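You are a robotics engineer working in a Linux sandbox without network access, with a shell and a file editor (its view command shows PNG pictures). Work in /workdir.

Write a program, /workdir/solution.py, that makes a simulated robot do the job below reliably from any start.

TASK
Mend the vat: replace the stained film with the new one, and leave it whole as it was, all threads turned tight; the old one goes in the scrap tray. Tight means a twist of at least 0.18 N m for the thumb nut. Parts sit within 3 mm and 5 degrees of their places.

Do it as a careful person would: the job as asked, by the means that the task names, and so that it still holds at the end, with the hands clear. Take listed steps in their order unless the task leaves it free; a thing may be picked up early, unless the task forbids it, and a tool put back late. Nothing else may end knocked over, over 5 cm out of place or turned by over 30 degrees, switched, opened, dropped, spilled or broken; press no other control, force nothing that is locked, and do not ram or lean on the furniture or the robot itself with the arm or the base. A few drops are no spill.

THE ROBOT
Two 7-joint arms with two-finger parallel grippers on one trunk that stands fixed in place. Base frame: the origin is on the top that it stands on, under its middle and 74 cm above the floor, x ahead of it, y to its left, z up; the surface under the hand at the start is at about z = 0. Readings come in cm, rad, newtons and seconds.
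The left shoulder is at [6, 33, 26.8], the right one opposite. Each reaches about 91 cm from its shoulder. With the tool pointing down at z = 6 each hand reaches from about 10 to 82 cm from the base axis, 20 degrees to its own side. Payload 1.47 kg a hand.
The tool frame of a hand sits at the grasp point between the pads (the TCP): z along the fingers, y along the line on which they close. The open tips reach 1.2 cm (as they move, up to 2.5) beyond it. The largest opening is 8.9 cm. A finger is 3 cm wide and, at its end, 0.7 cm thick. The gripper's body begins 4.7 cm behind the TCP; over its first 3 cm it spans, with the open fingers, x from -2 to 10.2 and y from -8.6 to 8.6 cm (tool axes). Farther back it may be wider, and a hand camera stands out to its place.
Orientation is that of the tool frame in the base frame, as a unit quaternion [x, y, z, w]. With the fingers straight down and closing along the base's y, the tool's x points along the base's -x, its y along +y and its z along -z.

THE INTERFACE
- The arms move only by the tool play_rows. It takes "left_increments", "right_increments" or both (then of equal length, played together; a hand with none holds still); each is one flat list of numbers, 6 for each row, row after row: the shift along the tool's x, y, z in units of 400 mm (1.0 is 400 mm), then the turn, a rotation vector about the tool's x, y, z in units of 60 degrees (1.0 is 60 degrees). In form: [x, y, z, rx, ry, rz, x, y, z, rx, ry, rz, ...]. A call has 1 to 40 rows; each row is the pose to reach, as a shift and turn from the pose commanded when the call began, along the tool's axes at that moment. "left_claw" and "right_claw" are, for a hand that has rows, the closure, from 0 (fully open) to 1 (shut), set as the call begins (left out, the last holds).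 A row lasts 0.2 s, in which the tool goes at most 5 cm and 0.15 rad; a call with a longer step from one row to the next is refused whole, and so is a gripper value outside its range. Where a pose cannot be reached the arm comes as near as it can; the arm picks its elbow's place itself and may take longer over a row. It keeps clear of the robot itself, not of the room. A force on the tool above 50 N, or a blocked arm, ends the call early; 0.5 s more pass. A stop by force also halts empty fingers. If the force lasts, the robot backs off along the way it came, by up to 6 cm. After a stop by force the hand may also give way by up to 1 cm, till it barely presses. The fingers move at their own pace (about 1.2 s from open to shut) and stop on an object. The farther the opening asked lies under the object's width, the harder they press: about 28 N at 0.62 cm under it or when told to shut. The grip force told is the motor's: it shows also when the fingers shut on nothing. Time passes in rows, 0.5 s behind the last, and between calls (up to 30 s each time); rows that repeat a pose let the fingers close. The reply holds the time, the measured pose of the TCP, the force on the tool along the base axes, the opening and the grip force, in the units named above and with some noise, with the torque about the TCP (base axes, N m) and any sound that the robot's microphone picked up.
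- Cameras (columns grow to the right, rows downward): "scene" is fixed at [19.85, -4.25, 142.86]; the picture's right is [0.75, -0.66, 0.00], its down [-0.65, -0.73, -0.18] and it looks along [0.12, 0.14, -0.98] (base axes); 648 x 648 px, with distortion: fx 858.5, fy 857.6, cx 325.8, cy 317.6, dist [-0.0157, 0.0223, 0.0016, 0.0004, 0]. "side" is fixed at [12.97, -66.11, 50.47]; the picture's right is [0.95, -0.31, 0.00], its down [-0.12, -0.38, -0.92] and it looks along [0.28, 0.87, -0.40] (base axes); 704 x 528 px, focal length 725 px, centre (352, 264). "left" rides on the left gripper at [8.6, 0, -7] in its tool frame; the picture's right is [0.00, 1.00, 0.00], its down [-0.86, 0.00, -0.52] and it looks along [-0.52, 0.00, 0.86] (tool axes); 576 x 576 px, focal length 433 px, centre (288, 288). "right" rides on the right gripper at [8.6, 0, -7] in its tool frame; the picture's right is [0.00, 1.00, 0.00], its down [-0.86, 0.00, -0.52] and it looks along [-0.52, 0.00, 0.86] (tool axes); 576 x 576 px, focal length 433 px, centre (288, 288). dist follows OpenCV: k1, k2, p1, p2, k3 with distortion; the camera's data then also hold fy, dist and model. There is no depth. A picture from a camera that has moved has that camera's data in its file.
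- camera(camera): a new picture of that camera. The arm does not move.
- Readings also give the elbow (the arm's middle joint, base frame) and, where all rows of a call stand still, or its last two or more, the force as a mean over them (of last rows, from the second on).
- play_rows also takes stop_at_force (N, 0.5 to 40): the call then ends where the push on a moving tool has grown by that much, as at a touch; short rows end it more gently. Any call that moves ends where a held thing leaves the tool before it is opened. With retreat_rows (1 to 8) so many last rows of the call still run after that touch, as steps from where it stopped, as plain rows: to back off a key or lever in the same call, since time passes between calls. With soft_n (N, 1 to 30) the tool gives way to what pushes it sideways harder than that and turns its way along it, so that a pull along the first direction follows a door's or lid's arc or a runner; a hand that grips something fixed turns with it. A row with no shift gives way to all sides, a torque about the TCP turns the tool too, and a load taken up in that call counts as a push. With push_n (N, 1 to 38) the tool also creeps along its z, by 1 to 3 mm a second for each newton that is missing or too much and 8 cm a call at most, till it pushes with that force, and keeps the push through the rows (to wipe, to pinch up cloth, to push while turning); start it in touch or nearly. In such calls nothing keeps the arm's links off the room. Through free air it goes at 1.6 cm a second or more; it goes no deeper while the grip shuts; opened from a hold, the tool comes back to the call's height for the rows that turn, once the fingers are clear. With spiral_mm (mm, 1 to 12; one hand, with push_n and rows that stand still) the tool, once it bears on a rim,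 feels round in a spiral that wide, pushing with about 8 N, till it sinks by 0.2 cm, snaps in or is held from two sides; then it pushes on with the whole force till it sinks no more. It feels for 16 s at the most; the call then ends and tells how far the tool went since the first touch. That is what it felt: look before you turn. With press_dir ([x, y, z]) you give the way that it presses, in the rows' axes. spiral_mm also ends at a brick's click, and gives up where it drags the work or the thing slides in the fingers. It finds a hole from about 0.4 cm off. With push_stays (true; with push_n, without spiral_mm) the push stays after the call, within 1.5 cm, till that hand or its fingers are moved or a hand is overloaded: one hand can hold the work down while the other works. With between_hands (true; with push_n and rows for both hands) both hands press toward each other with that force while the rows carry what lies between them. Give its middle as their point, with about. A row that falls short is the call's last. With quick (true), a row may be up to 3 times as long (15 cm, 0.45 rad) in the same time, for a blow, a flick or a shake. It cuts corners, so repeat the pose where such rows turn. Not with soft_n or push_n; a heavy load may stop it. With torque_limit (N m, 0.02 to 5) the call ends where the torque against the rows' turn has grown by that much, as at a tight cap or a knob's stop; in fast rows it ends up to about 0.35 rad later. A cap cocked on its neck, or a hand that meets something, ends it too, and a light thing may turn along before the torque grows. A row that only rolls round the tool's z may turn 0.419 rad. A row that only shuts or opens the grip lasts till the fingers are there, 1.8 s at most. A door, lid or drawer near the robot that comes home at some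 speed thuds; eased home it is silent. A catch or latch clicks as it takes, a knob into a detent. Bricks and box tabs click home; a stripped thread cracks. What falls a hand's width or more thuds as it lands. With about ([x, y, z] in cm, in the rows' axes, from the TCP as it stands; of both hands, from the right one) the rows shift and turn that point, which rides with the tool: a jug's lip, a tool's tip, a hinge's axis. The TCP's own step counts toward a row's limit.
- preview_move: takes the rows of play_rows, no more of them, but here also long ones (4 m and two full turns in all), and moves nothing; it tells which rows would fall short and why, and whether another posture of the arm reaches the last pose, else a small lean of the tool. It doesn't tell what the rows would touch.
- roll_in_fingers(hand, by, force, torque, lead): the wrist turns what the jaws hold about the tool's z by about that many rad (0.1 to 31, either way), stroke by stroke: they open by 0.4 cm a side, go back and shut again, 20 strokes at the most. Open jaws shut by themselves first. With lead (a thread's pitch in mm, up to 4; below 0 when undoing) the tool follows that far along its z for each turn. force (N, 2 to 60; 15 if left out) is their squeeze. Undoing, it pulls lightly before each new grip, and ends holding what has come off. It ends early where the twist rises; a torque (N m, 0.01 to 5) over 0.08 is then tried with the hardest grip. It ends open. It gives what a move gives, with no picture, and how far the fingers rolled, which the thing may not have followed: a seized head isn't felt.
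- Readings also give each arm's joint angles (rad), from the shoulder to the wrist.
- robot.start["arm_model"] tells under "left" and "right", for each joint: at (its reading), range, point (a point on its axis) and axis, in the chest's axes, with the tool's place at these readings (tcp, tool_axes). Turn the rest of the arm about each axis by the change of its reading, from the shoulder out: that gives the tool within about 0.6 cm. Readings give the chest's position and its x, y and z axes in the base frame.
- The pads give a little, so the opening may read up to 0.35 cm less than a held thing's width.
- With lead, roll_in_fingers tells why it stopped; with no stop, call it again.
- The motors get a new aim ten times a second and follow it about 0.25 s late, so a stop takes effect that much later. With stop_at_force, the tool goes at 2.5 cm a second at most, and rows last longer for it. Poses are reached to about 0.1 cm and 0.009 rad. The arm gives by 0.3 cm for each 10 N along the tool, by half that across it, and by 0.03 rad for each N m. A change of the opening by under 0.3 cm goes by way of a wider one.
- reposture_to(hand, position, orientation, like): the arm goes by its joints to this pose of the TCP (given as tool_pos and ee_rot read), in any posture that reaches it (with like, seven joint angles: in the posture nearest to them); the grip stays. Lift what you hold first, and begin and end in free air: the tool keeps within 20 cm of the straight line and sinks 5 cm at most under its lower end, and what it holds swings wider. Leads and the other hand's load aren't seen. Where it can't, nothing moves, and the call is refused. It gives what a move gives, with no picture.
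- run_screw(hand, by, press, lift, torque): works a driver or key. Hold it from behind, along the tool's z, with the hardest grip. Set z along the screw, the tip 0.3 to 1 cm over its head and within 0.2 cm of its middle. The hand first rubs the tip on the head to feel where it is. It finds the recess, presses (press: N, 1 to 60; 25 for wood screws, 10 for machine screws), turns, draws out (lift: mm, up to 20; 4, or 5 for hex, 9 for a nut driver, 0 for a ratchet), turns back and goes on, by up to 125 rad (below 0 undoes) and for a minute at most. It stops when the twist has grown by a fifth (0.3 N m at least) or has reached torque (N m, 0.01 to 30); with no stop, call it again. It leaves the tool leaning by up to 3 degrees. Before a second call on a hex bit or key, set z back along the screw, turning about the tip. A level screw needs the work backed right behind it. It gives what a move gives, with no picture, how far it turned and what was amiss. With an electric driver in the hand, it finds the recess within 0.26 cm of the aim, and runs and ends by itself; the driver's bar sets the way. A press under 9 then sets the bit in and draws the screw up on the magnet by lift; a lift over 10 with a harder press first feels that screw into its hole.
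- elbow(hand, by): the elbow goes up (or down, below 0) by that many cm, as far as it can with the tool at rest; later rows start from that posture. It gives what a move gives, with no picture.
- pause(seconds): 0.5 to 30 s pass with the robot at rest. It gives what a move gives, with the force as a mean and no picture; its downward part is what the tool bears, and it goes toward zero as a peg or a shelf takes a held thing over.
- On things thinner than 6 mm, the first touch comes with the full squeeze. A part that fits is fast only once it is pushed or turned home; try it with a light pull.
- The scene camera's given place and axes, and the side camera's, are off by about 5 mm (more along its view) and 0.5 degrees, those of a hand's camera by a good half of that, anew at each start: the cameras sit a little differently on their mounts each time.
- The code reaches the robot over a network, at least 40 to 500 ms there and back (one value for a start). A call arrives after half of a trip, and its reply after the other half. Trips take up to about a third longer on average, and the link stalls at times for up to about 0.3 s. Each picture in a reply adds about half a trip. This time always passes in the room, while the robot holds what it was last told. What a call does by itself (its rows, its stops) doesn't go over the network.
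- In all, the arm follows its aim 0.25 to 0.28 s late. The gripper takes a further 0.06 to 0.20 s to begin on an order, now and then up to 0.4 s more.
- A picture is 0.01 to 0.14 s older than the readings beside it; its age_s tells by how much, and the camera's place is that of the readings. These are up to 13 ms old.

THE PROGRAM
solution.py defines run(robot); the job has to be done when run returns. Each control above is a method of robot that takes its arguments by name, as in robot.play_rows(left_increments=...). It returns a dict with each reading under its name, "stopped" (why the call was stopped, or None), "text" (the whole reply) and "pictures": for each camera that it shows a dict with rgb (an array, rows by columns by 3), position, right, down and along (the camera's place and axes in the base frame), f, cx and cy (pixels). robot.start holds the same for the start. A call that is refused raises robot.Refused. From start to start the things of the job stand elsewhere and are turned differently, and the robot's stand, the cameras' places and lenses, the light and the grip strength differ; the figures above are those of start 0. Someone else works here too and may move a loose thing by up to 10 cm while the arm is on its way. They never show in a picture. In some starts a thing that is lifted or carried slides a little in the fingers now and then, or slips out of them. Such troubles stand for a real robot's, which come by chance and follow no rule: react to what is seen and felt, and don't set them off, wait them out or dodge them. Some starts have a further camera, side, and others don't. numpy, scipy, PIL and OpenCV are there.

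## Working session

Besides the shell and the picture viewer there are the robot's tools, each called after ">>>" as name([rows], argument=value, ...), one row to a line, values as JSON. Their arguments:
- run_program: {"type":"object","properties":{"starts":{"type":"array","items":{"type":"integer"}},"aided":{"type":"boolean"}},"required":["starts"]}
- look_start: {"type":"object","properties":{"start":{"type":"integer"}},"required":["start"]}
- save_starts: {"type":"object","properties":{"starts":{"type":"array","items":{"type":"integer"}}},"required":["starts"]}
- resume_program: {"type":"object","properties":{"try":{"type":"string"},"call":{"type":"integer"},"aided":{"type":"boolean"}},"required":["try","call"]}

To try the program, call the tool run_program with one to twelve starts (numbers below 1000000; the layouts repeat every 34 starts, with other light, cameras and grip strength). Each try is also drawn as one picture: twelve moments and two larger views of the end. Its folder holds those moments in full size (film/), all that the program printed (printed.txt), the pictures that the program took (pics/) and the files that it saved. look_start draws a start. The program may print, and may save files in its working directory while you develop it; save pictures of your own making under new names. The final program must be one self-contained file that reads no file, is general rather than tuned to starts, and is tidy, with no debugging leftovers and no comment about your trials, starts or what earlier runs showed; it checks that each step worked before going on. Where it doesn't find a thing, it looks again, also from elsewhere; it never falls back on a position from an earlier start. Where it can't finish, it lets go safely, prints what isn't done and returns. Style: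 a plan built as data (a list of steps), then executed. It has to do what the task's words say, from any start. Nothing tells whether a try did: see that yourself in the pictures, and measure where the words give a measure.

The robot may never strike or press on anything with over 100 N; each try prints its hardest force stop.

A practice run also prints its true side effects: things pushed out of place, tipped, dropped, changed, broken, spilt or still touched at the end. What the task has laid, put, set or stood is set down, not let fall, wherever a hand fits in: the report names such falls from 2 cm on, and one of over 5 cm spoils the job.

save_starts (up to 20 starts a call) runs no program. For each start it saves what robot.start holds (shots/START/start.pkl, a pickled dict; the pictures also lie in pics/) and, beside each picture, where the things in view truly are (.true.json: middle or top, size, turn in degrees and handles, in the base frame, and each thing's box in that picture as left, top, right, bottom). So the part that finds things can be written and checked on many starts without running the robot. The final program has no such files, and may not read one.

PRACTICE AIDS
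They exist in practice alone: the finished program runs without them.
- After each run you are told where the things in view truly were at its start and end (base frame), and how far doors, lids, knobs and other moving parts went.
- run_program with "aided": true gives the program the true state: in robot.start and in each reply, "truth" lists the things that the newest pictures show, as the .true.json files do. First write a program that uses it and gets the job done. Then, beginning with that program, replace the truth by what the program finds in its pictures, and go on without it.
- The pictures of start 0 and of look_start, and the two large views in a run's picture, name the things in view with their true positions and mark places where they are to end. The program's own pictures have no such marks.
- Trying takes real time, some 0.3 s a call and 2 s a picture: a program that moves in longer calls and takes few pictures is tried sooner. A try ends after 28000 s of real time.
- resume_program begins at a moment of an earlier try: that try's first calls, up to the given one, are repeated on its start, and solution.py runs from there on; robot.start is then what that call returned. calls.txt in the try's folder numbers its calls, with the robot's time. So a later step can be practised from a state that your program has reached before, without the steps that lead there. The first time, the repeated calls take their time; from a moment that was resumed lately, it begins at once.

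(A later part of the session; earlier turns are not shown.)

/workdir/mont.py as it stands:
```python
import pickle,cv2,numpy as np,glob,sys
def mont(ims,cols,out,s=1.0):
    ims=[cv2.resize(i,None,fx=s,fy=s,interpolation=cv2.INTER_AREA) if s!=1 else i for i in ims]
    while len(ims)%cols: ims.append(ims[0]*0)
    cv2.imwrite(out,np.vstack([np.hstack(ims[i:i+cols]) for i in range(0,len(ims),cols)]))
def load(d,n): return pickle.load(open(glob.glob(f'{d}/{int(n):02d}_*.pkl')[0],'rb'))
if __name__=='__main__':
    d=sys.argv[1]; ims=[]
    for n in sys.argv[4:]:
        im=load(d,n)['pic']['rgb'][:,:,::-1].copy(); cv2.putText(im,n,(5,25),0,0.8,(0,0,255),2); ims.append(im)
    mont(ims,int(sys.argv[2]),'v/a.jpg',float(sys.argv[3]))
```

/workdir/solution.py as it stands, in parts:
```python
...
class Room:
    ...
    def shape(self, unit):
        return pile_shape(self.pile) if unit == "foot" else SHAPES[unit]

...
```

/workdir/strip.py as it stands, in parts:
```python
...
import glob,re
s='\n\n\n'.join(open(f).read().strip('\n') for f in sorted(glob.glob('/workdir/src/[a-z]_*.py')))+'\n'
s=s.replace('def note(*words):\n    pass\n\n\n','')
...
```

>>> run_program(starts=[183,184,185,186,187,188,189,190,191,192,193,194])

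```text
start 183: the program ran to its end; ended at 898 s after 473 calls; force stops 0; side effects: none; picture: runs/041_start183/film.png
truly, at the start (base frame, cm): vat foot middle [18.2, 0.6, 2.5], turned -110.0 degrees; new film middle [20.0, -17.5, 0.5], turned -14.0 degrees; seal frame middle [18.2, 0.6, 2.2], turned -110.0 degrees; vat wall middle [18.2, 0.6, 4.0], turned -110.0 degrees; thumb nut middle [21.2, 9.1, 5.3], turned -110.0 degrees; thumb nut middle [15.1, -7.8, 5.3], turned -110.0 degrees; stained film middle [18.2, 0.6, 1.4], turned -110.0 degrees; scrap tray top [34.6, 34.5, 0.4], turned 0.0 degrees; vat leaflet middle [51.3, -3.9, 13.3], turned -94.0 degrees; scrap tray middle [34.6, 34.5, 1.3], turned 0.0 degrees; vent cap middle [28.3, 72.0, 1.3], turned -90.0 degrees; charcoal cartridge middle [36.8, 78.0, 2.9], turned -90.0 degrees; battery pack middle [18.8, 72.0, 1.1], turned -101.0 degrees
truly, at the end (base frame, cm): vat foot middle [18.2, 0.7, 2.5], turned -110.0 degrees; new film middle [18.1, 0.7, 1.3], turned -110.0 degrees; seal frame middle [18.2, 0.7, 2.2], turned -110.0 degrees; vat wall middle [18.1, 0.7, 4.0], turned -110.0 degrees; thumb nut middle [21.3, 9.2, 5.3], turned -168.0 degrees; thumb nut middle [15.1, -7.7, 5.3], turned -166.0 degrees; stained film middle [34.2, 33.5, 0.9], turned 0.0 degrees; scrap tray top [34.6, 34.5, 0.4], turned 0.0 degrees; crane post middle [25.6, -49.5, 2.2], turned -101.0 degrees; bollard middle [25.6, -42.5, 1.0], turned -102.0 degrees; anchor windlass middle [33.1, -49.5, 1.2], turned -89.0 degrees; smoke stack middle [33.1, -42.5, 2.0], turned -81.0 degrees; mast middle [39.6, -51.5, 2.6], turned -88.0 degrees; towing post middle [25.6, -35.5, 1.4], turned -86.0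 degrees; life raft middle [33.1, -35.5, 1.1], turned -92.0 degrees; crane jib middle [39.7, -42.7, 1.2], turned -92.0 degrees
The vat is mended.

start 184: the program ran to its end; ended at 787 s after 452 calls; force stops 0; side effects: none; picture: runs/041_start184/film.png
truly, at the start (base frame, cm): vat foot middle [31.1, -17.7, 2.5], turned -113.0 degrees; new film middle [25.8, -33.1, 0.5], turned -19.0 degrees; seal frame middle [31.1, -17.7, 2.2], turned -113.0 degrees; vat wall middle [31.1, -17.7, 4.0], turned -113.0 degrees; thumb nut middle [34.5, -9.4, 5.3], turned -113.0 degrees; thumb nut middle [27.6, -26.0, 5.3], turned -113.0 degrees; stained film middle [31.1, -17.7, 1.4], turned -113.0 degrees; scrap tray top [34.6, 9.5, 0.4], turned 0.0 degrees; scrap tray middle [34.6, 9.5, 1.3], turned 0.0 degrees; vat leaflet middle [59.2, -24.5, 13.3], turned -99.0 degrees; radar scanner middle [39.4, -59.5, 0.8], turned -93.0 degrees
truly, at the end (base frame, cm): vat foot middle [31.0, -17.6, 2.5], turned -113.0 degrees; new film middle [31.1, -17.7, 1.3], turned 67.0 degrees; seal frame middle [31.1, -17.7, 2.2], turned -113.0 degrees; vat wall middle [31.0, -17.7, 4.0], turned -113.0 degrees; thumb nut middle [34.5, -9.4, 5.3], turned 11.0 degrees; thumb nut middle [27.6, -25.9, 5.3], turned -97.0 degrees; stained film middle [34.6, 8.3, 0.9], turned -180.0 degrees; scrap tray top [34.6, 9.5, 0.4], turned 0.0 degrees; towing post middle [25.6, -60.5, 1.4], turned -86.0 degrees; life raft middle [33.1, -60.5, 1.1], turned -92.0 degrees; bollard middle [25.6, -67.5, 1.0], turned -102.0 degrees; smoke stack middle [33.1, -67.5, 2.0], turned -81.0 degrees; radar scanner middle [39.4, -59.5, 0.8], turned -93.0 degrees; crane post middle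 [25.6, -74.5, 2.2], turned -101.0 degrees; crane jib middle [39.7, -67.7, 1.2], turned -92.0 degrees; anchor windlass middle [33.1, -74.5, 1.2], turned -89.0 degrees
The vat is mended.

start 185: the program ran to its end; ended at 1039 s after 531 calls; force stops 0; side effects: none; picture: runs/041_start185/film.png
truly, at the start (base frame, cm): vat foot middle [18.3, -15.2, 2.5], turned -112.0 degrees; new film middle [23.9, -28.8, 0.5], turned 27.0 degrees; seal frame middle [18.3, -15.2, 2.2], turned -112.0 degrees; vat wall middle [18.3, -15.2, 4.0], turned -112.0 degrees; thumb nut middle [21.7, -6.8, 5.3], turned -112.0 degrees; thumb nut middle [14.9, -23.5, 5.3], turned -112.0 degrees; stained film middle [18.3, -15.2, 1.4], turned -112.0 degrees; scrap tray top [34.6, 24.5, 0.4], turned 0.0 degrees; vat leaflet middle [55.2, -11.8, 13.3], turned -86.0 degrees; radar scanner middle [39.4, -44.5, 0.8], turned -93.0 degrees; life raft middle [33.1, -45.5, 1.1], turned -92.0 degrees; towing post middle [25.6, -45.5, 1.4], turned -86.0 degrees; smoke stack middle [33.1, -52.5, 2.0], turned -81.0 degrees; deckhouse middle [47.1, -53.0, 1.7], turned -91.0 degrees; crane jib middle [39.7, -52.7, 1.2], turned -92.0 degrees; scrap tray middle [34.6, 24.5, 1.3], turned 0.0 degrees
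truly, at the end (base frame, cm): vat foot middle [18.2, -15.2, 2.5], turned -112.0 degrees; new film middle [18.2, -15.2, 1.3], turned -113.0 degrees; seal frame middle [18.2, -15.2, 2.2], turned -112.0 degrees; vat wall middle [18.2, -15.2, 4.0], turned -112.0 degrees; thumb nut middle [21.6, -6.9, 5.3], turned -4.0 degrees; thumb nut middle [14.8, -23.5, 5.3], turned -80.0 degrees; stained film middle [34.5, 23.5, 0.9], turned 0.0 degrees; scrap tray top [34.6, 24.5, 0.4], turned 0.0 degrees; crane post middle [25.6, -59.5, 2.2], turned -101.0 degrees; bollard middle [25.6, -52.5, 1.0], turned -102.0 degrees; towing post middle [25.6, -45.5, 1.4], turned -86.0 degrees; smoke stack middle [33.1, -52.5, 2.0], turned -81.0 degrees; vent cap middle [28.3, 62.0, 1.3], turned -90.0 degrees; battery pack middle [18.8, 62.0, 1.1], turned -101.0 degrees; life raft middle [33.1, -45.5, 1.1], turned -92.0 degrees; crane jib middle [39.7, -52.7, 1.2], turned -92.0 degrees
put on the new film: the left hand did not arrive: stopped in row 8 (left hand): the held thing left the tool; the commanded pose is now the measured one
screw on the second nut: the fingers did not close on the second nut
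The vat is mended.

start 186: the program ran to its end; ended at 959 s after 466 calls; force stops 0; side effects: none; picture: runs/041_start186/film.png
truly, at the start (base frame, cm): vat foot middle [14.4, -8.7, 2.5], turned -93.0 degrees; new film middle [25.8, -29.8, 0.5], turned -11.0 degrees; seal frame middle [14.4, -8.7, 2.2], turned -93.0 degrees; vat wall middle [14.4, -8.7, 4.0], turned -93.0 degrees; thumb nut middle [14.9, 0.2, 5.3], turned -93.0 degrees; thumb nut middle [13.8, -17.7, 5.3], turned -93.0 degrees; stained film middle [14.4, -8.7, 1.4], turned -93.0 degrees; scrap tray top [34.6, 19.5, 0.4], turned 0.0 degrees; vat leaflet middle [58.1, -16.9, 13.3], turned -102.0 degrees; radar scanner middle [39.4, -49.5, 0.8], turned -93.0 degrees; scrap tray middle [34.6, 19.5, 1.3], turned 0.0 degrees; life raft middle [33.1, -50.5, 1.1], turned -92.0 degrees; deckhouse middle [47.1, -58.0, 1.7], turned -91.0 degrees; towing post middle [25.6, -50.5, 1.4], turned -86.0 degrees; crane jib middle [39.7, -57.7, 1.2], turned -92.0 degrees; smoke stack middle [33.1, -57.5, 2.0], turned -81.0 degrees
truly, at the end (base frame, cm): vat foot middle [14.4, -8.7, 2.5], turned -93.0 degrees; new film middle [14.3, -8.7, 1.3], turned 87.0 degrees; seal frame middle [14.4, -8.7, 2.2], turned -93.0 degrees; vat wall middle [14.4, -8.7, 4.0], turned -93.0 degrees; thumb nut middle [14.9, 0.3, 5.3], turned 37.0 degrees; thumb nut middle [13.8, -17.7, 5.3], turned -79.0 degrees; stained film middle [34.5, 20.5, 0.9], turned -180.0 degrees; scrap tray top [34.6, 19.5, 0.4], turned 0.0 degrees; towing post middle [25.6, -50.5, 1.4], turned -86.0 degrees; bollard middle [25.6, -57.5, 1.0], turned -102.0 degrees; smoke stack middle [33.1, -57.5, 2.0], turned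 -81.0 degrees; life raft middle [33.1, -50.5, 1.1], turned -92.0 degrees; crane post middle [25.6, -64.5, 2.2], turned -101.0 degrees; anchor windlass middle [33.1, -64.5, 1.2], turned -89.0 degrees; radar scanner middle [39.4, -49.5, 0.8], turned -93.0 degrees; crane jib middle [39.7, -57.7, 1.2], turned -92.0 degrees
The vat is mended.

start 187: the program ran to its end; ended at 953 s after 453 calls; force stops 0; side effects: none; picture: runs/041_start187/film.png
truly, at the start (base frame, cm): vat foot middle [21.6, -10.1, 2.5], turned -51.0 degrees; new film middle [39.1, -36.4, 0.5], turned -5.0 degrees; seal frame middle [21.6, -10.1, 2.2], turned -51.0 degrees; vat wall middle [21.6, -10.1, 4.0], turned -51.0 degrees; thumb nut middle [15.9, -3.1, 5.3], turned -51.0 degrees; thumb nut middle [27.3, -17.1, 5.3], turned -51.0 degrees; stained film middle [21.6, -10.1, 1.4], turned -51.0 degrees; scrap tray top [34.6, 14.5, 0.4], turned 0.0 degrees; vat leaflet middle [62.8, -22.7, 13.3], turned -92.0 degrees; scrap tray middle [34.6, 14.5, 1.3], turned 0.0 degrees; radar scanner middle [39.4, -54.5, 0.8], turned -93.0 degrees; life raft middle [33.1, -55.5, 1.1], turned -92.0 degrees; towing post middle [25.6, -55.5, 1.4], turned -86.0 degrees
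truly, at the end (base frame, cm): vat foot middle [21.6, -10.1, 2.5], turned -51.0 degrees; new film middle [21.6, -10.1, 1.3], turned 129.0 degrees; seal frame middle [21.6, -10.1, 2.2], turned -51.0 degrees; vat wall middle [21.6, -10.1, 4.0], turned -51.0 degrees; thumb nut middle [15.9, -3.2, 5.3], turned -29.0 degrees; thumb nut middle [27.3, -17.1, 5.3], turned 22.0 degrees; stained film middle [34.2, 15.5, 0.9], turned -179.0 degrees; scrap tray top [34.6, 14.5, 0.4], turned 0.0 degrees; vent cap middle [28.3, 52.0, 1.3], turned -90.0 degrees; towing post middle [25.6, -55.5, 1.4], turned -86.0 degrees; life raft middle [33.1, -55.5, 1.1], turned -92.0 degrees; charcoal cartridge middle [36.8, 58.0, 2.9], turned -90.0 degrees; radar scanner middle [39.4, -54.5, 0.8], turned -93.0 degrees; filter chassis middle [26.8, 73.0, 1.1], turned -90.0 degrees
The vat is mended.

start 188: the program ran to its end; ended at 854 s after 491 calls; force stops 0; side effects: none; picture: runs/041_start188/film.png
truly, at the start (base frame, cm): vat foot middle [21.6, -17.4, 2.5], turned -71.0 degrees; new film middle [38.9, -33.2, 0.5], turned -5.0 degrees; seal frame middle [21.6, -17.4, 2.2], turned -71.0 degrees; vat wall middle [21.6, -17.4, 4.0], turned -71.0 degrees; thumb nut middle [18.7, -8.9, 5.3], turned -71.0 degrees; thumb nut middle [24.5, -25.9, 5.3], turned -71.0 degrees; stained film middle [21.6, -17.4, 1.4], turned -71.0 degrees; scrap tray top [29.3, 11.5, 0.4], turned -23.0 degrees; vat leaflet middle [58.4, 2.8, 13.3], turned -83.0 degrees; life raft middle [33.1, -45.5, 1.1], turned -92.0 degrees; radar scanner middle [39.4, -44.5, 0.8], turned -93.0 degrees; smoke stack middle [33.1, -52.5, 2.0], turned -81.0 degrees; scrap tray middle [29.3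, 11.5, 1.3], turned -23.0 degrees; towing post middle [25.6, -45.5, 1.4], turned -86.0 degrees; crane jib middle [39.7, -52.7, 1.2], turned -92.0 degrees; deckhouse middle [47.1, -53.0, 1.7], turned -91.0 degrees
truly, at the end (base frame, cm): vat foot middle [21.7, -17.4, 2.5], turned -71.0 degrees; new film middle [21.7, -17.4, 1.3], turned -71.0 degrees; seal frame middle [21.8, -17.4, 2.2], turned -71.0 degrees; vat wall middle [21.7, -17.4, 4.0], turned -71.0 degrees; thumb nut middle [18.9, -8.9, 5.3], turned -46.0 degrees; thumb nut middle [24.6, -25.9, 5.3], turned -61.0 degrees; stained film middle [29.2, 12.6, 0.9], turned 157.0 degrees; scrap tray top [29.3, 11.5, 0.4], turned -23.0 degrees; crane post middle [25.6, -59.5, 2.2], turned -101.0 degrees; bollard middle [25.6, -52.5, 1.0], turned -102.0 degrees; towing post middle [25.6, -45.5, 1.4], turned -86.0 degrees; smoke stack middle [33.1, -52.5, 2.0], turned -81.0 degrees; life raft middle [33.1, -45.5, 1.1], turned -92.0 degrees; anchor windlass middle [33.1, -59.5, 1.2], turned -89.0 degrees; crane jib middle [39.7, -52.7, 1.2], turned -92.0 degrees; mast middle [39.6, -61.5, 2.6], turned -88.0 degrees
take off the seal: the seal has left the fingers
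The vat is mended.

start 189: the program ran to its end; ended at 948 s after 426 calls; force stops 0; side effects: none; picture: runs/041_start189/film.png
truly, at the start (base frame, cm): vat foot middle [30.9, -20.1, 2.5], turned -77.0 degrees; new film middle [38.3, -41.8, 0.5], turned -20.0 degrees; seal frame middle [30.9, -20.1, 2.2], turned -77.0 degrees; vat wall middle [30.9, -20.1, 4.0], turned -77.0 degrees; thumb nut middle [28.8, -11.3, 5.3], turned -77.0 degrees; thumb nut middle [32.9, -28.8, 5.3], turned -77.0 degrees; stained film middle [30.9, -20.1, 1.4], turned -77.0 degrees; scrap tray top [34.6, 14.5, 0.4], turned 0.0 degrees; vat leaflet middle [62.5, -12.9, 13.3], turned -92.0 degrees; radar scanner middle [39.4, -54.5, 0.8], turned -93.0 degrees; life raft middle [33.1, -55.5, 1.1], turned -92.0 degrees; scrap tray middle [34.6, 14.5, 1.3], turned 0.0 degrees; towing post middle [25.6, -55.5, 1.4], turned -86.0 degrees; smoke stack middle [33.1, -62.5, 2.0], turned -81.0 degrees; crane jib middle [39.7, -62.7, 1.2], turned -92.0 degrees; deckhouse middle [47.1, -63.0, 1.7], turned -91.0 degrees
truly, at the end (base frame, cm): vat foot middle [30.8, -20.0, 2.5], turned -77.0 degrees; new film middle [30.8, -19.9, 1.3], turned 103.0 degrees; seal frame middle [30.9, -19.9, 2.2], turned -77.0 degrees; vat wall middle [30.8, -19.9, 4.0], turned -77.0 degrees; thumb nut middle [28.8, -11.2, 5.3], turned 104.0 degrees; thumb nut middle [32.8, -28.7, 5.3], turned 3.0 degrees; stained film middle [34.5, 15.5, 0.9], turned 180.0 degrees; scrap tray top [34.6, 14.5, 0.4], turned 0.0 degrees; battery pack middle [18.8, 52.0, 1.1], turned -101.0 degrees; vent cap middle [28.3, 52.0, 1.3], turned -90.0 degrees; towing post middle [25.6, -55.5,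 1.4], turned -86.0 degrees; life raft middle [33.1, -55.5, 1.1], turned -92.0 degrees; bollard middle [25.6, -62.5, 1.0], turned -102.0 degrees; charcoal cartridge middle [36.8, 58.0, 2.9], turned -90.0 degrees; radar scanner middle [39.4, -54.5, 0.8], turned -93.0 degrees; crane jib middle [39.7, -62.7, 1.2], turned -92.0 degrees
The vat is mended.

start 190: the program ran to its end; ended at 824 s after 484 calls; force stops 0; side effects: none; picture: runs/041_start190/film.png
truly, at the start (base frame, cm): vat foot middle [29.1, -20.1, 2.5], turned -121.0 degrees; new film middle [22.2, -41.9, 0.5], turned 7.0 degrees; seal frame middle [29.1, -20.1, 2.2], turned -121.0 degrees; vat wall middle [29.1, -20.1, 4.0], turned -121.0 degrees; thumb nut middle [33.8, -12.4, 5.3], turned -121.0 degrees; thumb nut middle [24.5, -27.8, 5.3], turned -121.0 degrees; stained film middle [29.1, -20.1, 1.4], turned -121.0 degrees; scrap tray top [34.6, 14.5, 0.4], turned 0.0 degrees; vat leaflet middle [57.6, -22.9, 13.3], turned -99.0 degrees; radar scanner middle [39.4, -54.5, 0.8], turned -93.0 degrees; scrap tray middle [34.6, 14.5, 1.3], turned 0.0 degrees; life raft middle [33.1, -55.5, 1.1], turned -92.0 degrees; towing post middle [25.6, -55.5, 1.4], turned -86.0 degrees; smoke stack middle [33.1, -62.5, 2.0], turned -81.0 degrees; deckhouse middle [47.1, -63.0, 1.7], turned -91.0 degrees; crane jib middle [39.7, -62.7, 1.2], turned -92.0 degrees
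truly, at the end (base frame, cm): vat foot middle [29.1, -20.2, 2.5], turned -121.0 degrees; new film middle [29.1, -20.2, 1.3], turned 58.0 degrees; seal frame middle [29.1, -20.1, 2.2], turned -122.0 degrees; vat wall middle [29.1, -20.2, 4.0], turned -121.0 degrees; thumb nut middle [33.8, -12.5, 5.3], turned -166.0 degrees; thumb nut middle [24.4, -27.9, 5.3], turned 161.0 degrees; stained film middle [34.6, 15.5, 0.9], turned 180.0 degrees; scrap tray top [34.6, 14.5, 0.4], turned 0.0 degrees; battery pack middle [18.8, 52.0, 1.1], turned -101.0 degrees; towing post middle [25.6, -55.5, 1.4], turned -86.0 degrees; bollard middle [25.6, -62.5, 1.0], turned -102.0 degrees; life raft middle [33.1, -55.5, 1.1], turned -92.0 degrees; smoke stack middle [33.1, -62.5, 2.0], turned -81.0 degrees; radar scanner middle [39.4, -54.5, 0.8], turned -93.0 degrees; crane jib middle [39.7, -62.7, 1.2], turned -92.0 degrees; filter chassis middle [26.8, 73.0, 1.1], turned -90.0 degrees
The vat is mended.

start 191: the program ran to its end; ended at 920 s after 455 calls; force stops 0; side effects: none; picture: runs/041_start191/film.png
truly, at the start (base frame, cm): vat foot middle [33.2, 9.5, 2.5], turned -141.0 degrees; new film middle [22.7, -16.1, 0.5], turned -10.0 degrees; seal frame middle [33.2, 9.5, 2.2], turned -141.0 degrees; vat wall middle [33.2, 9.5, 4.0], turned -141.0 degrees; thumb nut middle [40.2, 15.2, 5.3], turned -141.0 degrees; thumb nut middle [26.2, 3.8, 5.3], turned -141.0 degrees; stained film middle [33.2, 9.5, 1.4], turned -141.0 degrees; scrap tray top [34.6, 34.5, 0.4], turned 0.0 degrees; vat leaflet middle [58.7, -0.7, 13.3], turned -84.0 degrees; scrap tray middle [34.6, 34.5, 1.3], turned 0.0 degrees; vent cap middle [28.3, 72.0,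 1.3], turned -90.0 degrees; radar scanner middle [39.4, -34.5, 0.8], turned -93.0 degrees; charcoal cartridge middle [36.8, 78.0, 2.9], turned -90.0 degrees
truly, at the end (base frame, cm): vat foot middle [33.2, 9.4, 2.5], turned -140.0 degrees; new film middle [33.2, 9.4, 1.3], turned 40.0 degrees; seal frame middle [33.2, 9.4, 2.2], turned -140.0 degrees; vat wall middle [33.2, 9.4, 4.0], turned -141.0 degrees; thumb nut middle [40.2, 15.2, 5.3], turned -168.0 degrees; thumb nut middle [26.3, 3.7, 5.3], turned 51.0 degrees; stained film middle [34.5, 35.6, 0.9], turned 180.0 degrees; scrap tray top [34.6, 34.5, 0.4], turned 0.0 degrees; crane post middle [25.6, -49.5, 2.2], turned -101.0 degrees; bollard middle [25.6, -42.5, 1.0], turned -102.0 degrees; anchor windlass middle [33.1, -49.5, 1.2], turned -89.0 degrees; smoke stack middle [33.1, -42.5, 2.0], turned -81.0 degrees; mast middle [39.6, -51.5, 2.6], turned -88.0 degrees; towing post middle [25.6, -35.5, 1.4], turned -86.0 degrees; tug hull middle [30.1, -74.0, 3.7], turned -90.0 degrees; battery pack middle [18.8, 72.0, 1.1], turned -101.0 degrees
The vat is mended.

start 192: the program ran to its end; ended at 976 s after 520 calls; force stops 0; side effects: none; picture: runs/041_start192/film.png
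truly, at the start (base frame, cm): vat foot middle [18.4, -10.9, 2.5], turned -76.0 degrees; new film middle [23.4, -37.5, 0.5], turned -13.0 degrees; seal frame middle [18.4, -10.9, 2.2], turned -76.0 degrees; vat wall middle [18.4, -10.9, 4.0], turned -76.0 degrees; thumb nut middle [16.3, -2.2, 5.3], turned -76.0 degrees; thumb nut middle [20.5, -19.7, 5.3], turned -76.0 degrees; stained film middle [18.4, -10.9, 1.4], turned -76.0 degrees; scrap tray top [29.6, 14.5, 0.4], turned 0.0 degrees; vat leaflet middle [57.7, -18.9, 13.3], turned -91.0 degrees; scrap tray middle [29.6, 14.5, 1.3], turned 0.0 degrees; radar scanner middle [34.4, -54.5, 0.8], turned -93.0 degrees; life raft middle [28.1, -55.5, 1.1], turned -92.0 degrees; deckhouse middle [42.1, -63.0, 1.7], turned -91.0 degrees; towing post middle [20.6, -55.5, 1.4], turned -86.0 degrees
truly, at the end (base frame, cm): vat foot middle [18.3, -11.0, 2.5], turned -76.0 degrees; new film middle [18.4, -11.0, 1.3], turned 104.0 degrees; seal frame middle [18.4, -11.0, 2.2], turned -76.0 degrees; vat wall middle [18.4, -11.0, 4.0], turned -76.0 degrees; thumb nut middle [16.2, -2.3, 5.3], turned 50.0 degrees; thumb nut middle [20.5, -19.8, 5.3], turned -10.0 degrees; stained film middle [29.5, 15.4, 0.9], turned 180.0 degrees; scrap tray top [29.6, 14.5, 0.4], turned 0.0 degrees; vent cap middle [23.3, 52.0, 1.3], turned -90.0 degrees; towing post middle [20.6, -55.5, 1.4], turned -86.0 degrees; life raft middle [28.1, -55.5, 1.1], turned -92.0 degrees; battery pack middle [13.8, 52.0, 1.1], turned -101.0 degrees; smoke stack middle [28.1, -62.5, 2.0], turned -81.0 degrees; bollard middle [20.6, -62.5, 1.0], turned -102.0 degrees; radar scanner middle [34.4, -54.5, 0.8], turned -93.0 degrees; crane post middle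 [20.6, -69.5, 2.2], turned -101.0 degrees
take off the seal: the right hand did not arrive: stopped in row 10 (right hand): the held thing left the tool; the commanded pose is now the measured one
put on the wall: the right hand met something on its way down
The vat is mended.

start 193: the program ran to its end; ended at 836 s after 456 calls; force stops 0; side effects: none; picture: runs/041_start193/film.png
truly, at the start (base frame, cm): vat foot middle [23.6, -10.6, 2.5], turned -134.0 degrees; new film middle [23.3, -25.9, 0.5], turned -20.0 degrees; seal frame middle [23.6, -10.6, 2.2], turned -134.0 degrees; vat wall middle [23.6, -10.6, 4.0], turned -134.0 degrees; thumb nut middle [29.9, -4.1, 5.3], turned -134.0 degrees; thumb nut middle [17.3, -17.0, 5.3], turned -134.0 degrees; stained film middle [23.6, -10.6, 1.4], turned -134.0 degrees; scrap tray top [34.6, 14.5, 0.4], turned 0.0 degrees; scrap tray middle [34.6, 14.5, 1.3], turned 0.0 degrees; vat leaflet middle [61.9, -7.7, 13.3], turned -92.0 degrees; radar scanner middle [39.4, -54.5, 0.8], turned -93.0 degrees; life raft middle [33.1, -55.5, 1.1], turned -92.0 degrees; towing post middle [25.6, -55.5, 1.4], turned -86.0 degrees
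truly, at the end (base frame, cm): vat foot middle [23.5, -10.7, 2.5], turned -134.0 degrees; new film middle [23.5, -10.6, 1.3], turned 46.0 degrees; seal frame middle [23.6, -10.6, 2.2], turned -134.0 degrees; vat wall middle [23.5, -10.6, 4.0], turned -134.0 degrees; thumb nut middle [29.8, -4.2, 5.3], turned 0.0 degrees; thumb nut middle [17.3, -17.1, 5.3], turned -119.0 degrees; stained film middle [34.4, 15.5, 0.9], turned -180.0 degrees; scrap tray top [34.6, 14.5, 0.4], turned 0.0 degrees; vent cap middle [28.3, 52.0, 1.3], turned -90.0 degrees; towing post middle [25.6, -55.5, 1.4], turned -86.0 degrees; life raft middle [33.1, -55.5, 1.1], turned -92.0 degrees; bollard middle [25.6, -62.5, 1.0], turned -102.0 degrees; charcoal cartridge middle [36.8, 58.0, 2.9], turned -90.0 degrees; smoke stack middle [33.1, -62.5, 2.0], turned -81.0 degrees; crane post middle [25.6, -69.5, 2.2], turned -101.0 degrees; radar scanner middle [39.4, -54.5, 0.8], turned -93.0 degrees
The vat is mended.

start 194: the program ran to its end; ended at 954 s after 460 calls; force stops 0; side effects: none; picture: runs/041_start194/film.png
truly, at the start (base frame, cm): vat foot middle [18.7, -8.8, 2.5], turned -43.0 degrees; new film middle [39.4, -38.3, 0.5], turned 6.0 degrees; seal frame middle [18.7, -8.8, 2.2], turned -43.0 degrees; vat wall middle [18.7, -8.8, 4.0], turned -43.0 degrees; thumb nut middle [12.1, -2.7, 5.3], turned -43.0 degrees; thumb nut middle [25.3, -14.9, 5.3], turned -43.0 degrees; stained film middle [18.7, -8.8, 1.4], turned -43.0 degrees; scrap tray top [34.6, 19.5, 0.4], turned 0.0 degrees; scrap tray middle [34.6, 19.5, 1.3], turned 0.0 degrees; vat leaflet middle [62.8, -1.1, 13.3], turned -88.0 degrees; radar scanner middle [39.4, -49.5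, 0.8], turned -93.0 degrees; life raft middle [33.1, -50.5, 1.1], turned -92.0 degrees; towing post middle [25.6, -50.5, 1.4], turned -86.0 degrees
truly, at the end (base frame, cm): vat foot middle [18.7, -8.8, 2.5], turned -43.0 degrees; new film middle [18.7, -8.8, 1.3], turned -43.0 degrees; seal frame middle [18.7, -8.8, 2.2], turned -43.0 degrees; vat wall middle [18.7, -8.8, 4.0], turned -43.0 degrees; thumb nut middle [12.2, -2.6, 5.3], turned 165.0 degrees; thumb nut middle [25.3, -14.9, 5.3], turned -118.0 degrees; stained film middle [34.4, 20.4, 0.9], turned -180.0 degrees; scrap tray top [34.6, 19.5, 0.4], turned 0.0 degrees; towing post middle [25.6, -50.5, 1.4], turned -86.0 degrees; bollard middle [25.6, -57.5, 1.0], turned -102.0 degrees; smoke stack middle [33.1, -57.5, 2.0], turned -81.0 degrees; crane post middle [25.6, -64.5, 2.2], turned -101.0 degrees; life raft middle [33.1, -50.5, 1.1], turned -92.0 degrees; anchor windlass middle [33.1, -64.5, 1.2], turned -89.0 degrees; radar scanner middle [39.4, -49.5, 0.8], turned -93.0 degrees; crane jib middle [39.7, -57.7, 1.2], turned -92.0 degrees
The vat is mended.
```

```bash
cd /workdir && cmp solution.py solution_037.py && cmp solution.py runs/041_start194/solution.py && echo same; for s in 185 192; do echo == $s; ls runs/041_start$s/pics | grep png | tail -n +5 | sed 's/.png//; s/_right/R/g; s/_left/L/g' | tr '\n' ' ' | cut -d' ' -f18-80; done; python3 - <<'P'
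import cv2,sys,glob
sys.path.insert(0,'/workdir')
from mont import mont
ims=[]
for s in range(183,195):
    f=sorted(glob.glob(f'/workdir/runs/041_start{s}/film/*.png'))[-1]
    im=cv2.imread(f); h,w=im.shape[:2]; im=cv2.resize(im[:,(w-h)//2:(w+h)//2],(576,576)); cv2.putText(im,f'{s}',(5,40),0,1.4,(0,0,255),3); ims.append(im)
mont(ims,4,'/workdir/v/a.jpg',0.5)
P
```

```text
same
== 185
178R 184R 187R 195R 198R 204R 210L 214L 217L 220L 223L 227L 234L 238L 243L 246L 249L 258L 261L 267L 270L 279L 286L 289L 292L 296L 299L 306L 309L 327L 330L 338L 341L 352L 357L 367L 370L 382L 385L 393L 396L 439L 442L 452L 455L 467L 470L 509L 512L 533L 536L 554L 557L 572L 575L 579L 582L 
== 192
176R 182R 185R 194R 197R 203R 206R 214R 221R 224R 228R 231R 234R 242R 245R 251R 254R 257R 266R 269R 274R 278R 285R 288R 305R 308R 315R 319R 336R 339R 347R 350R 353R 357R 360R 363R 366R 374R 377R 389R 392R 404R 407R 446R 449R 456R 459R 504R 507R 524R 527R 543R 546R 560R 563R 566R 569R 
```

View /workdir/v/a.jpg

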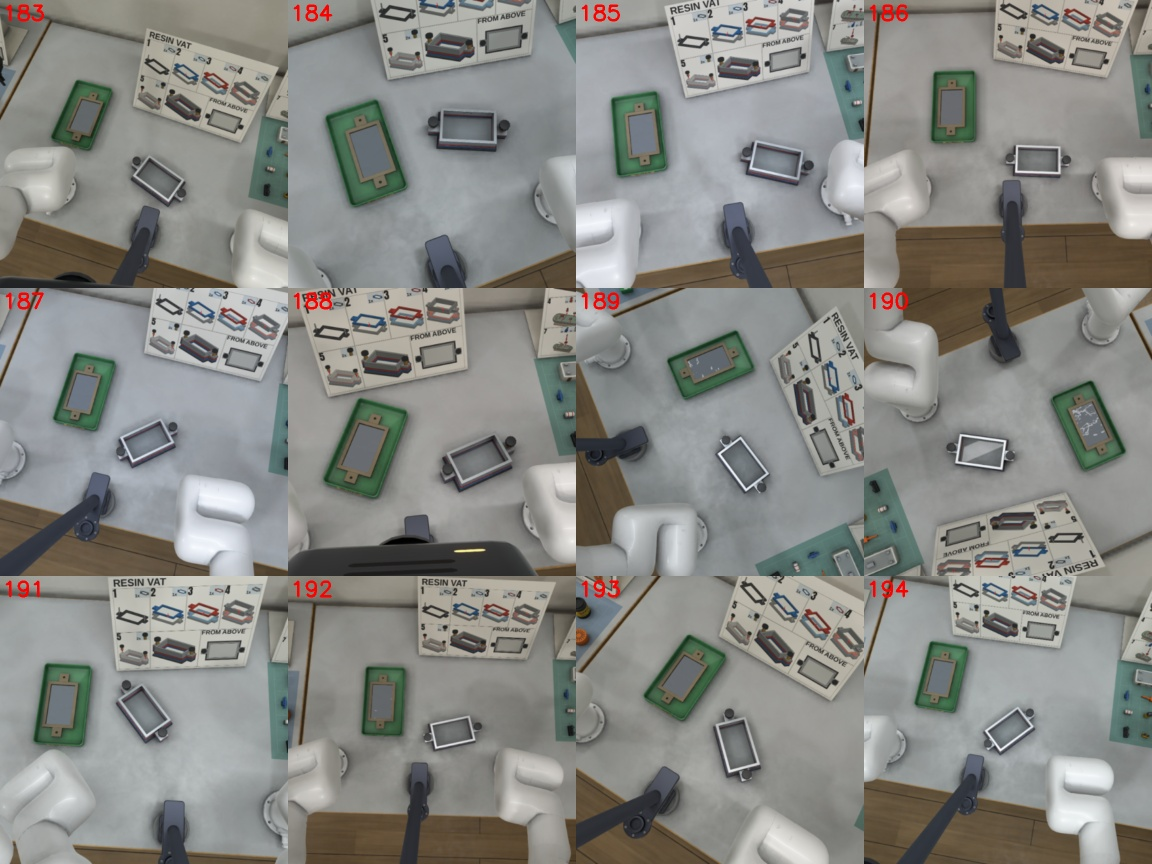

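```bash
cd /workdir && python3 - <<'P'
import cv2,sys,glob
sys.path.insert(0,'/workdir')
from mont import mont
L=[(185,n) for n in (270,279,286,442,452,455)]+[(192,n) for n in (206,214,339,347,350,366)]
ims=[]
for s,n in L:
    im=cv2.imread(glob.glob(f'/workdir/runs/041_start{s}/pics/{n:03d}_*.png')[0]); cv2.putText(im,f'{s}:{n}',(5,40),0,1.4,(0,0,255),3); ims.append(im)
mont(ims,6,'/workdir/v/a.jpg',0.42)
P
```

```text
(no output)
```

View /workdir/v/a.jpg

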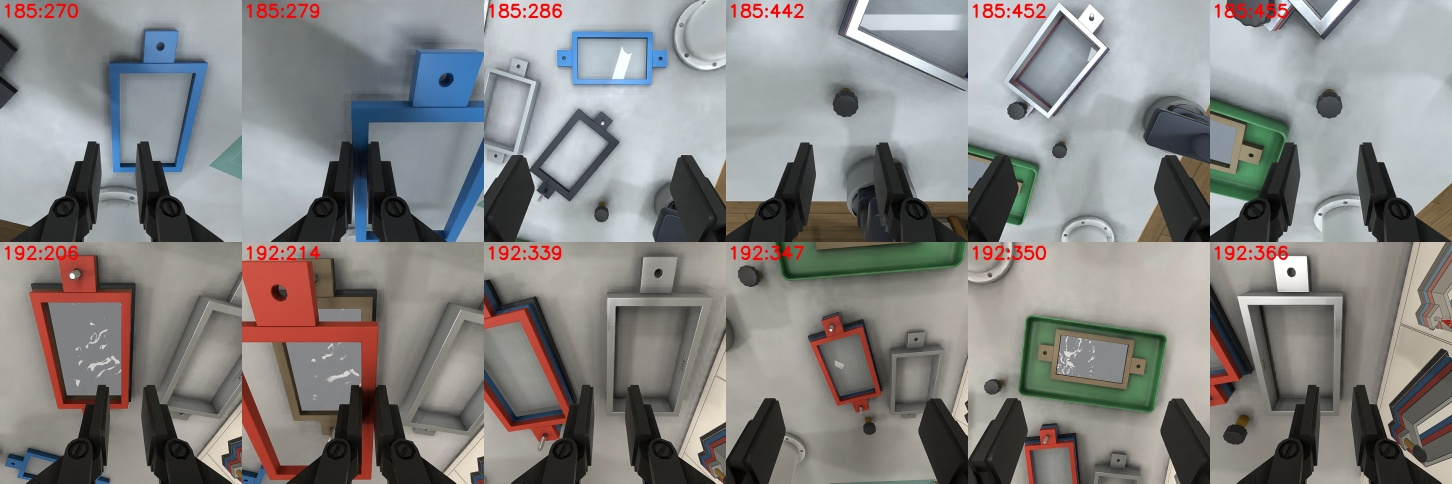

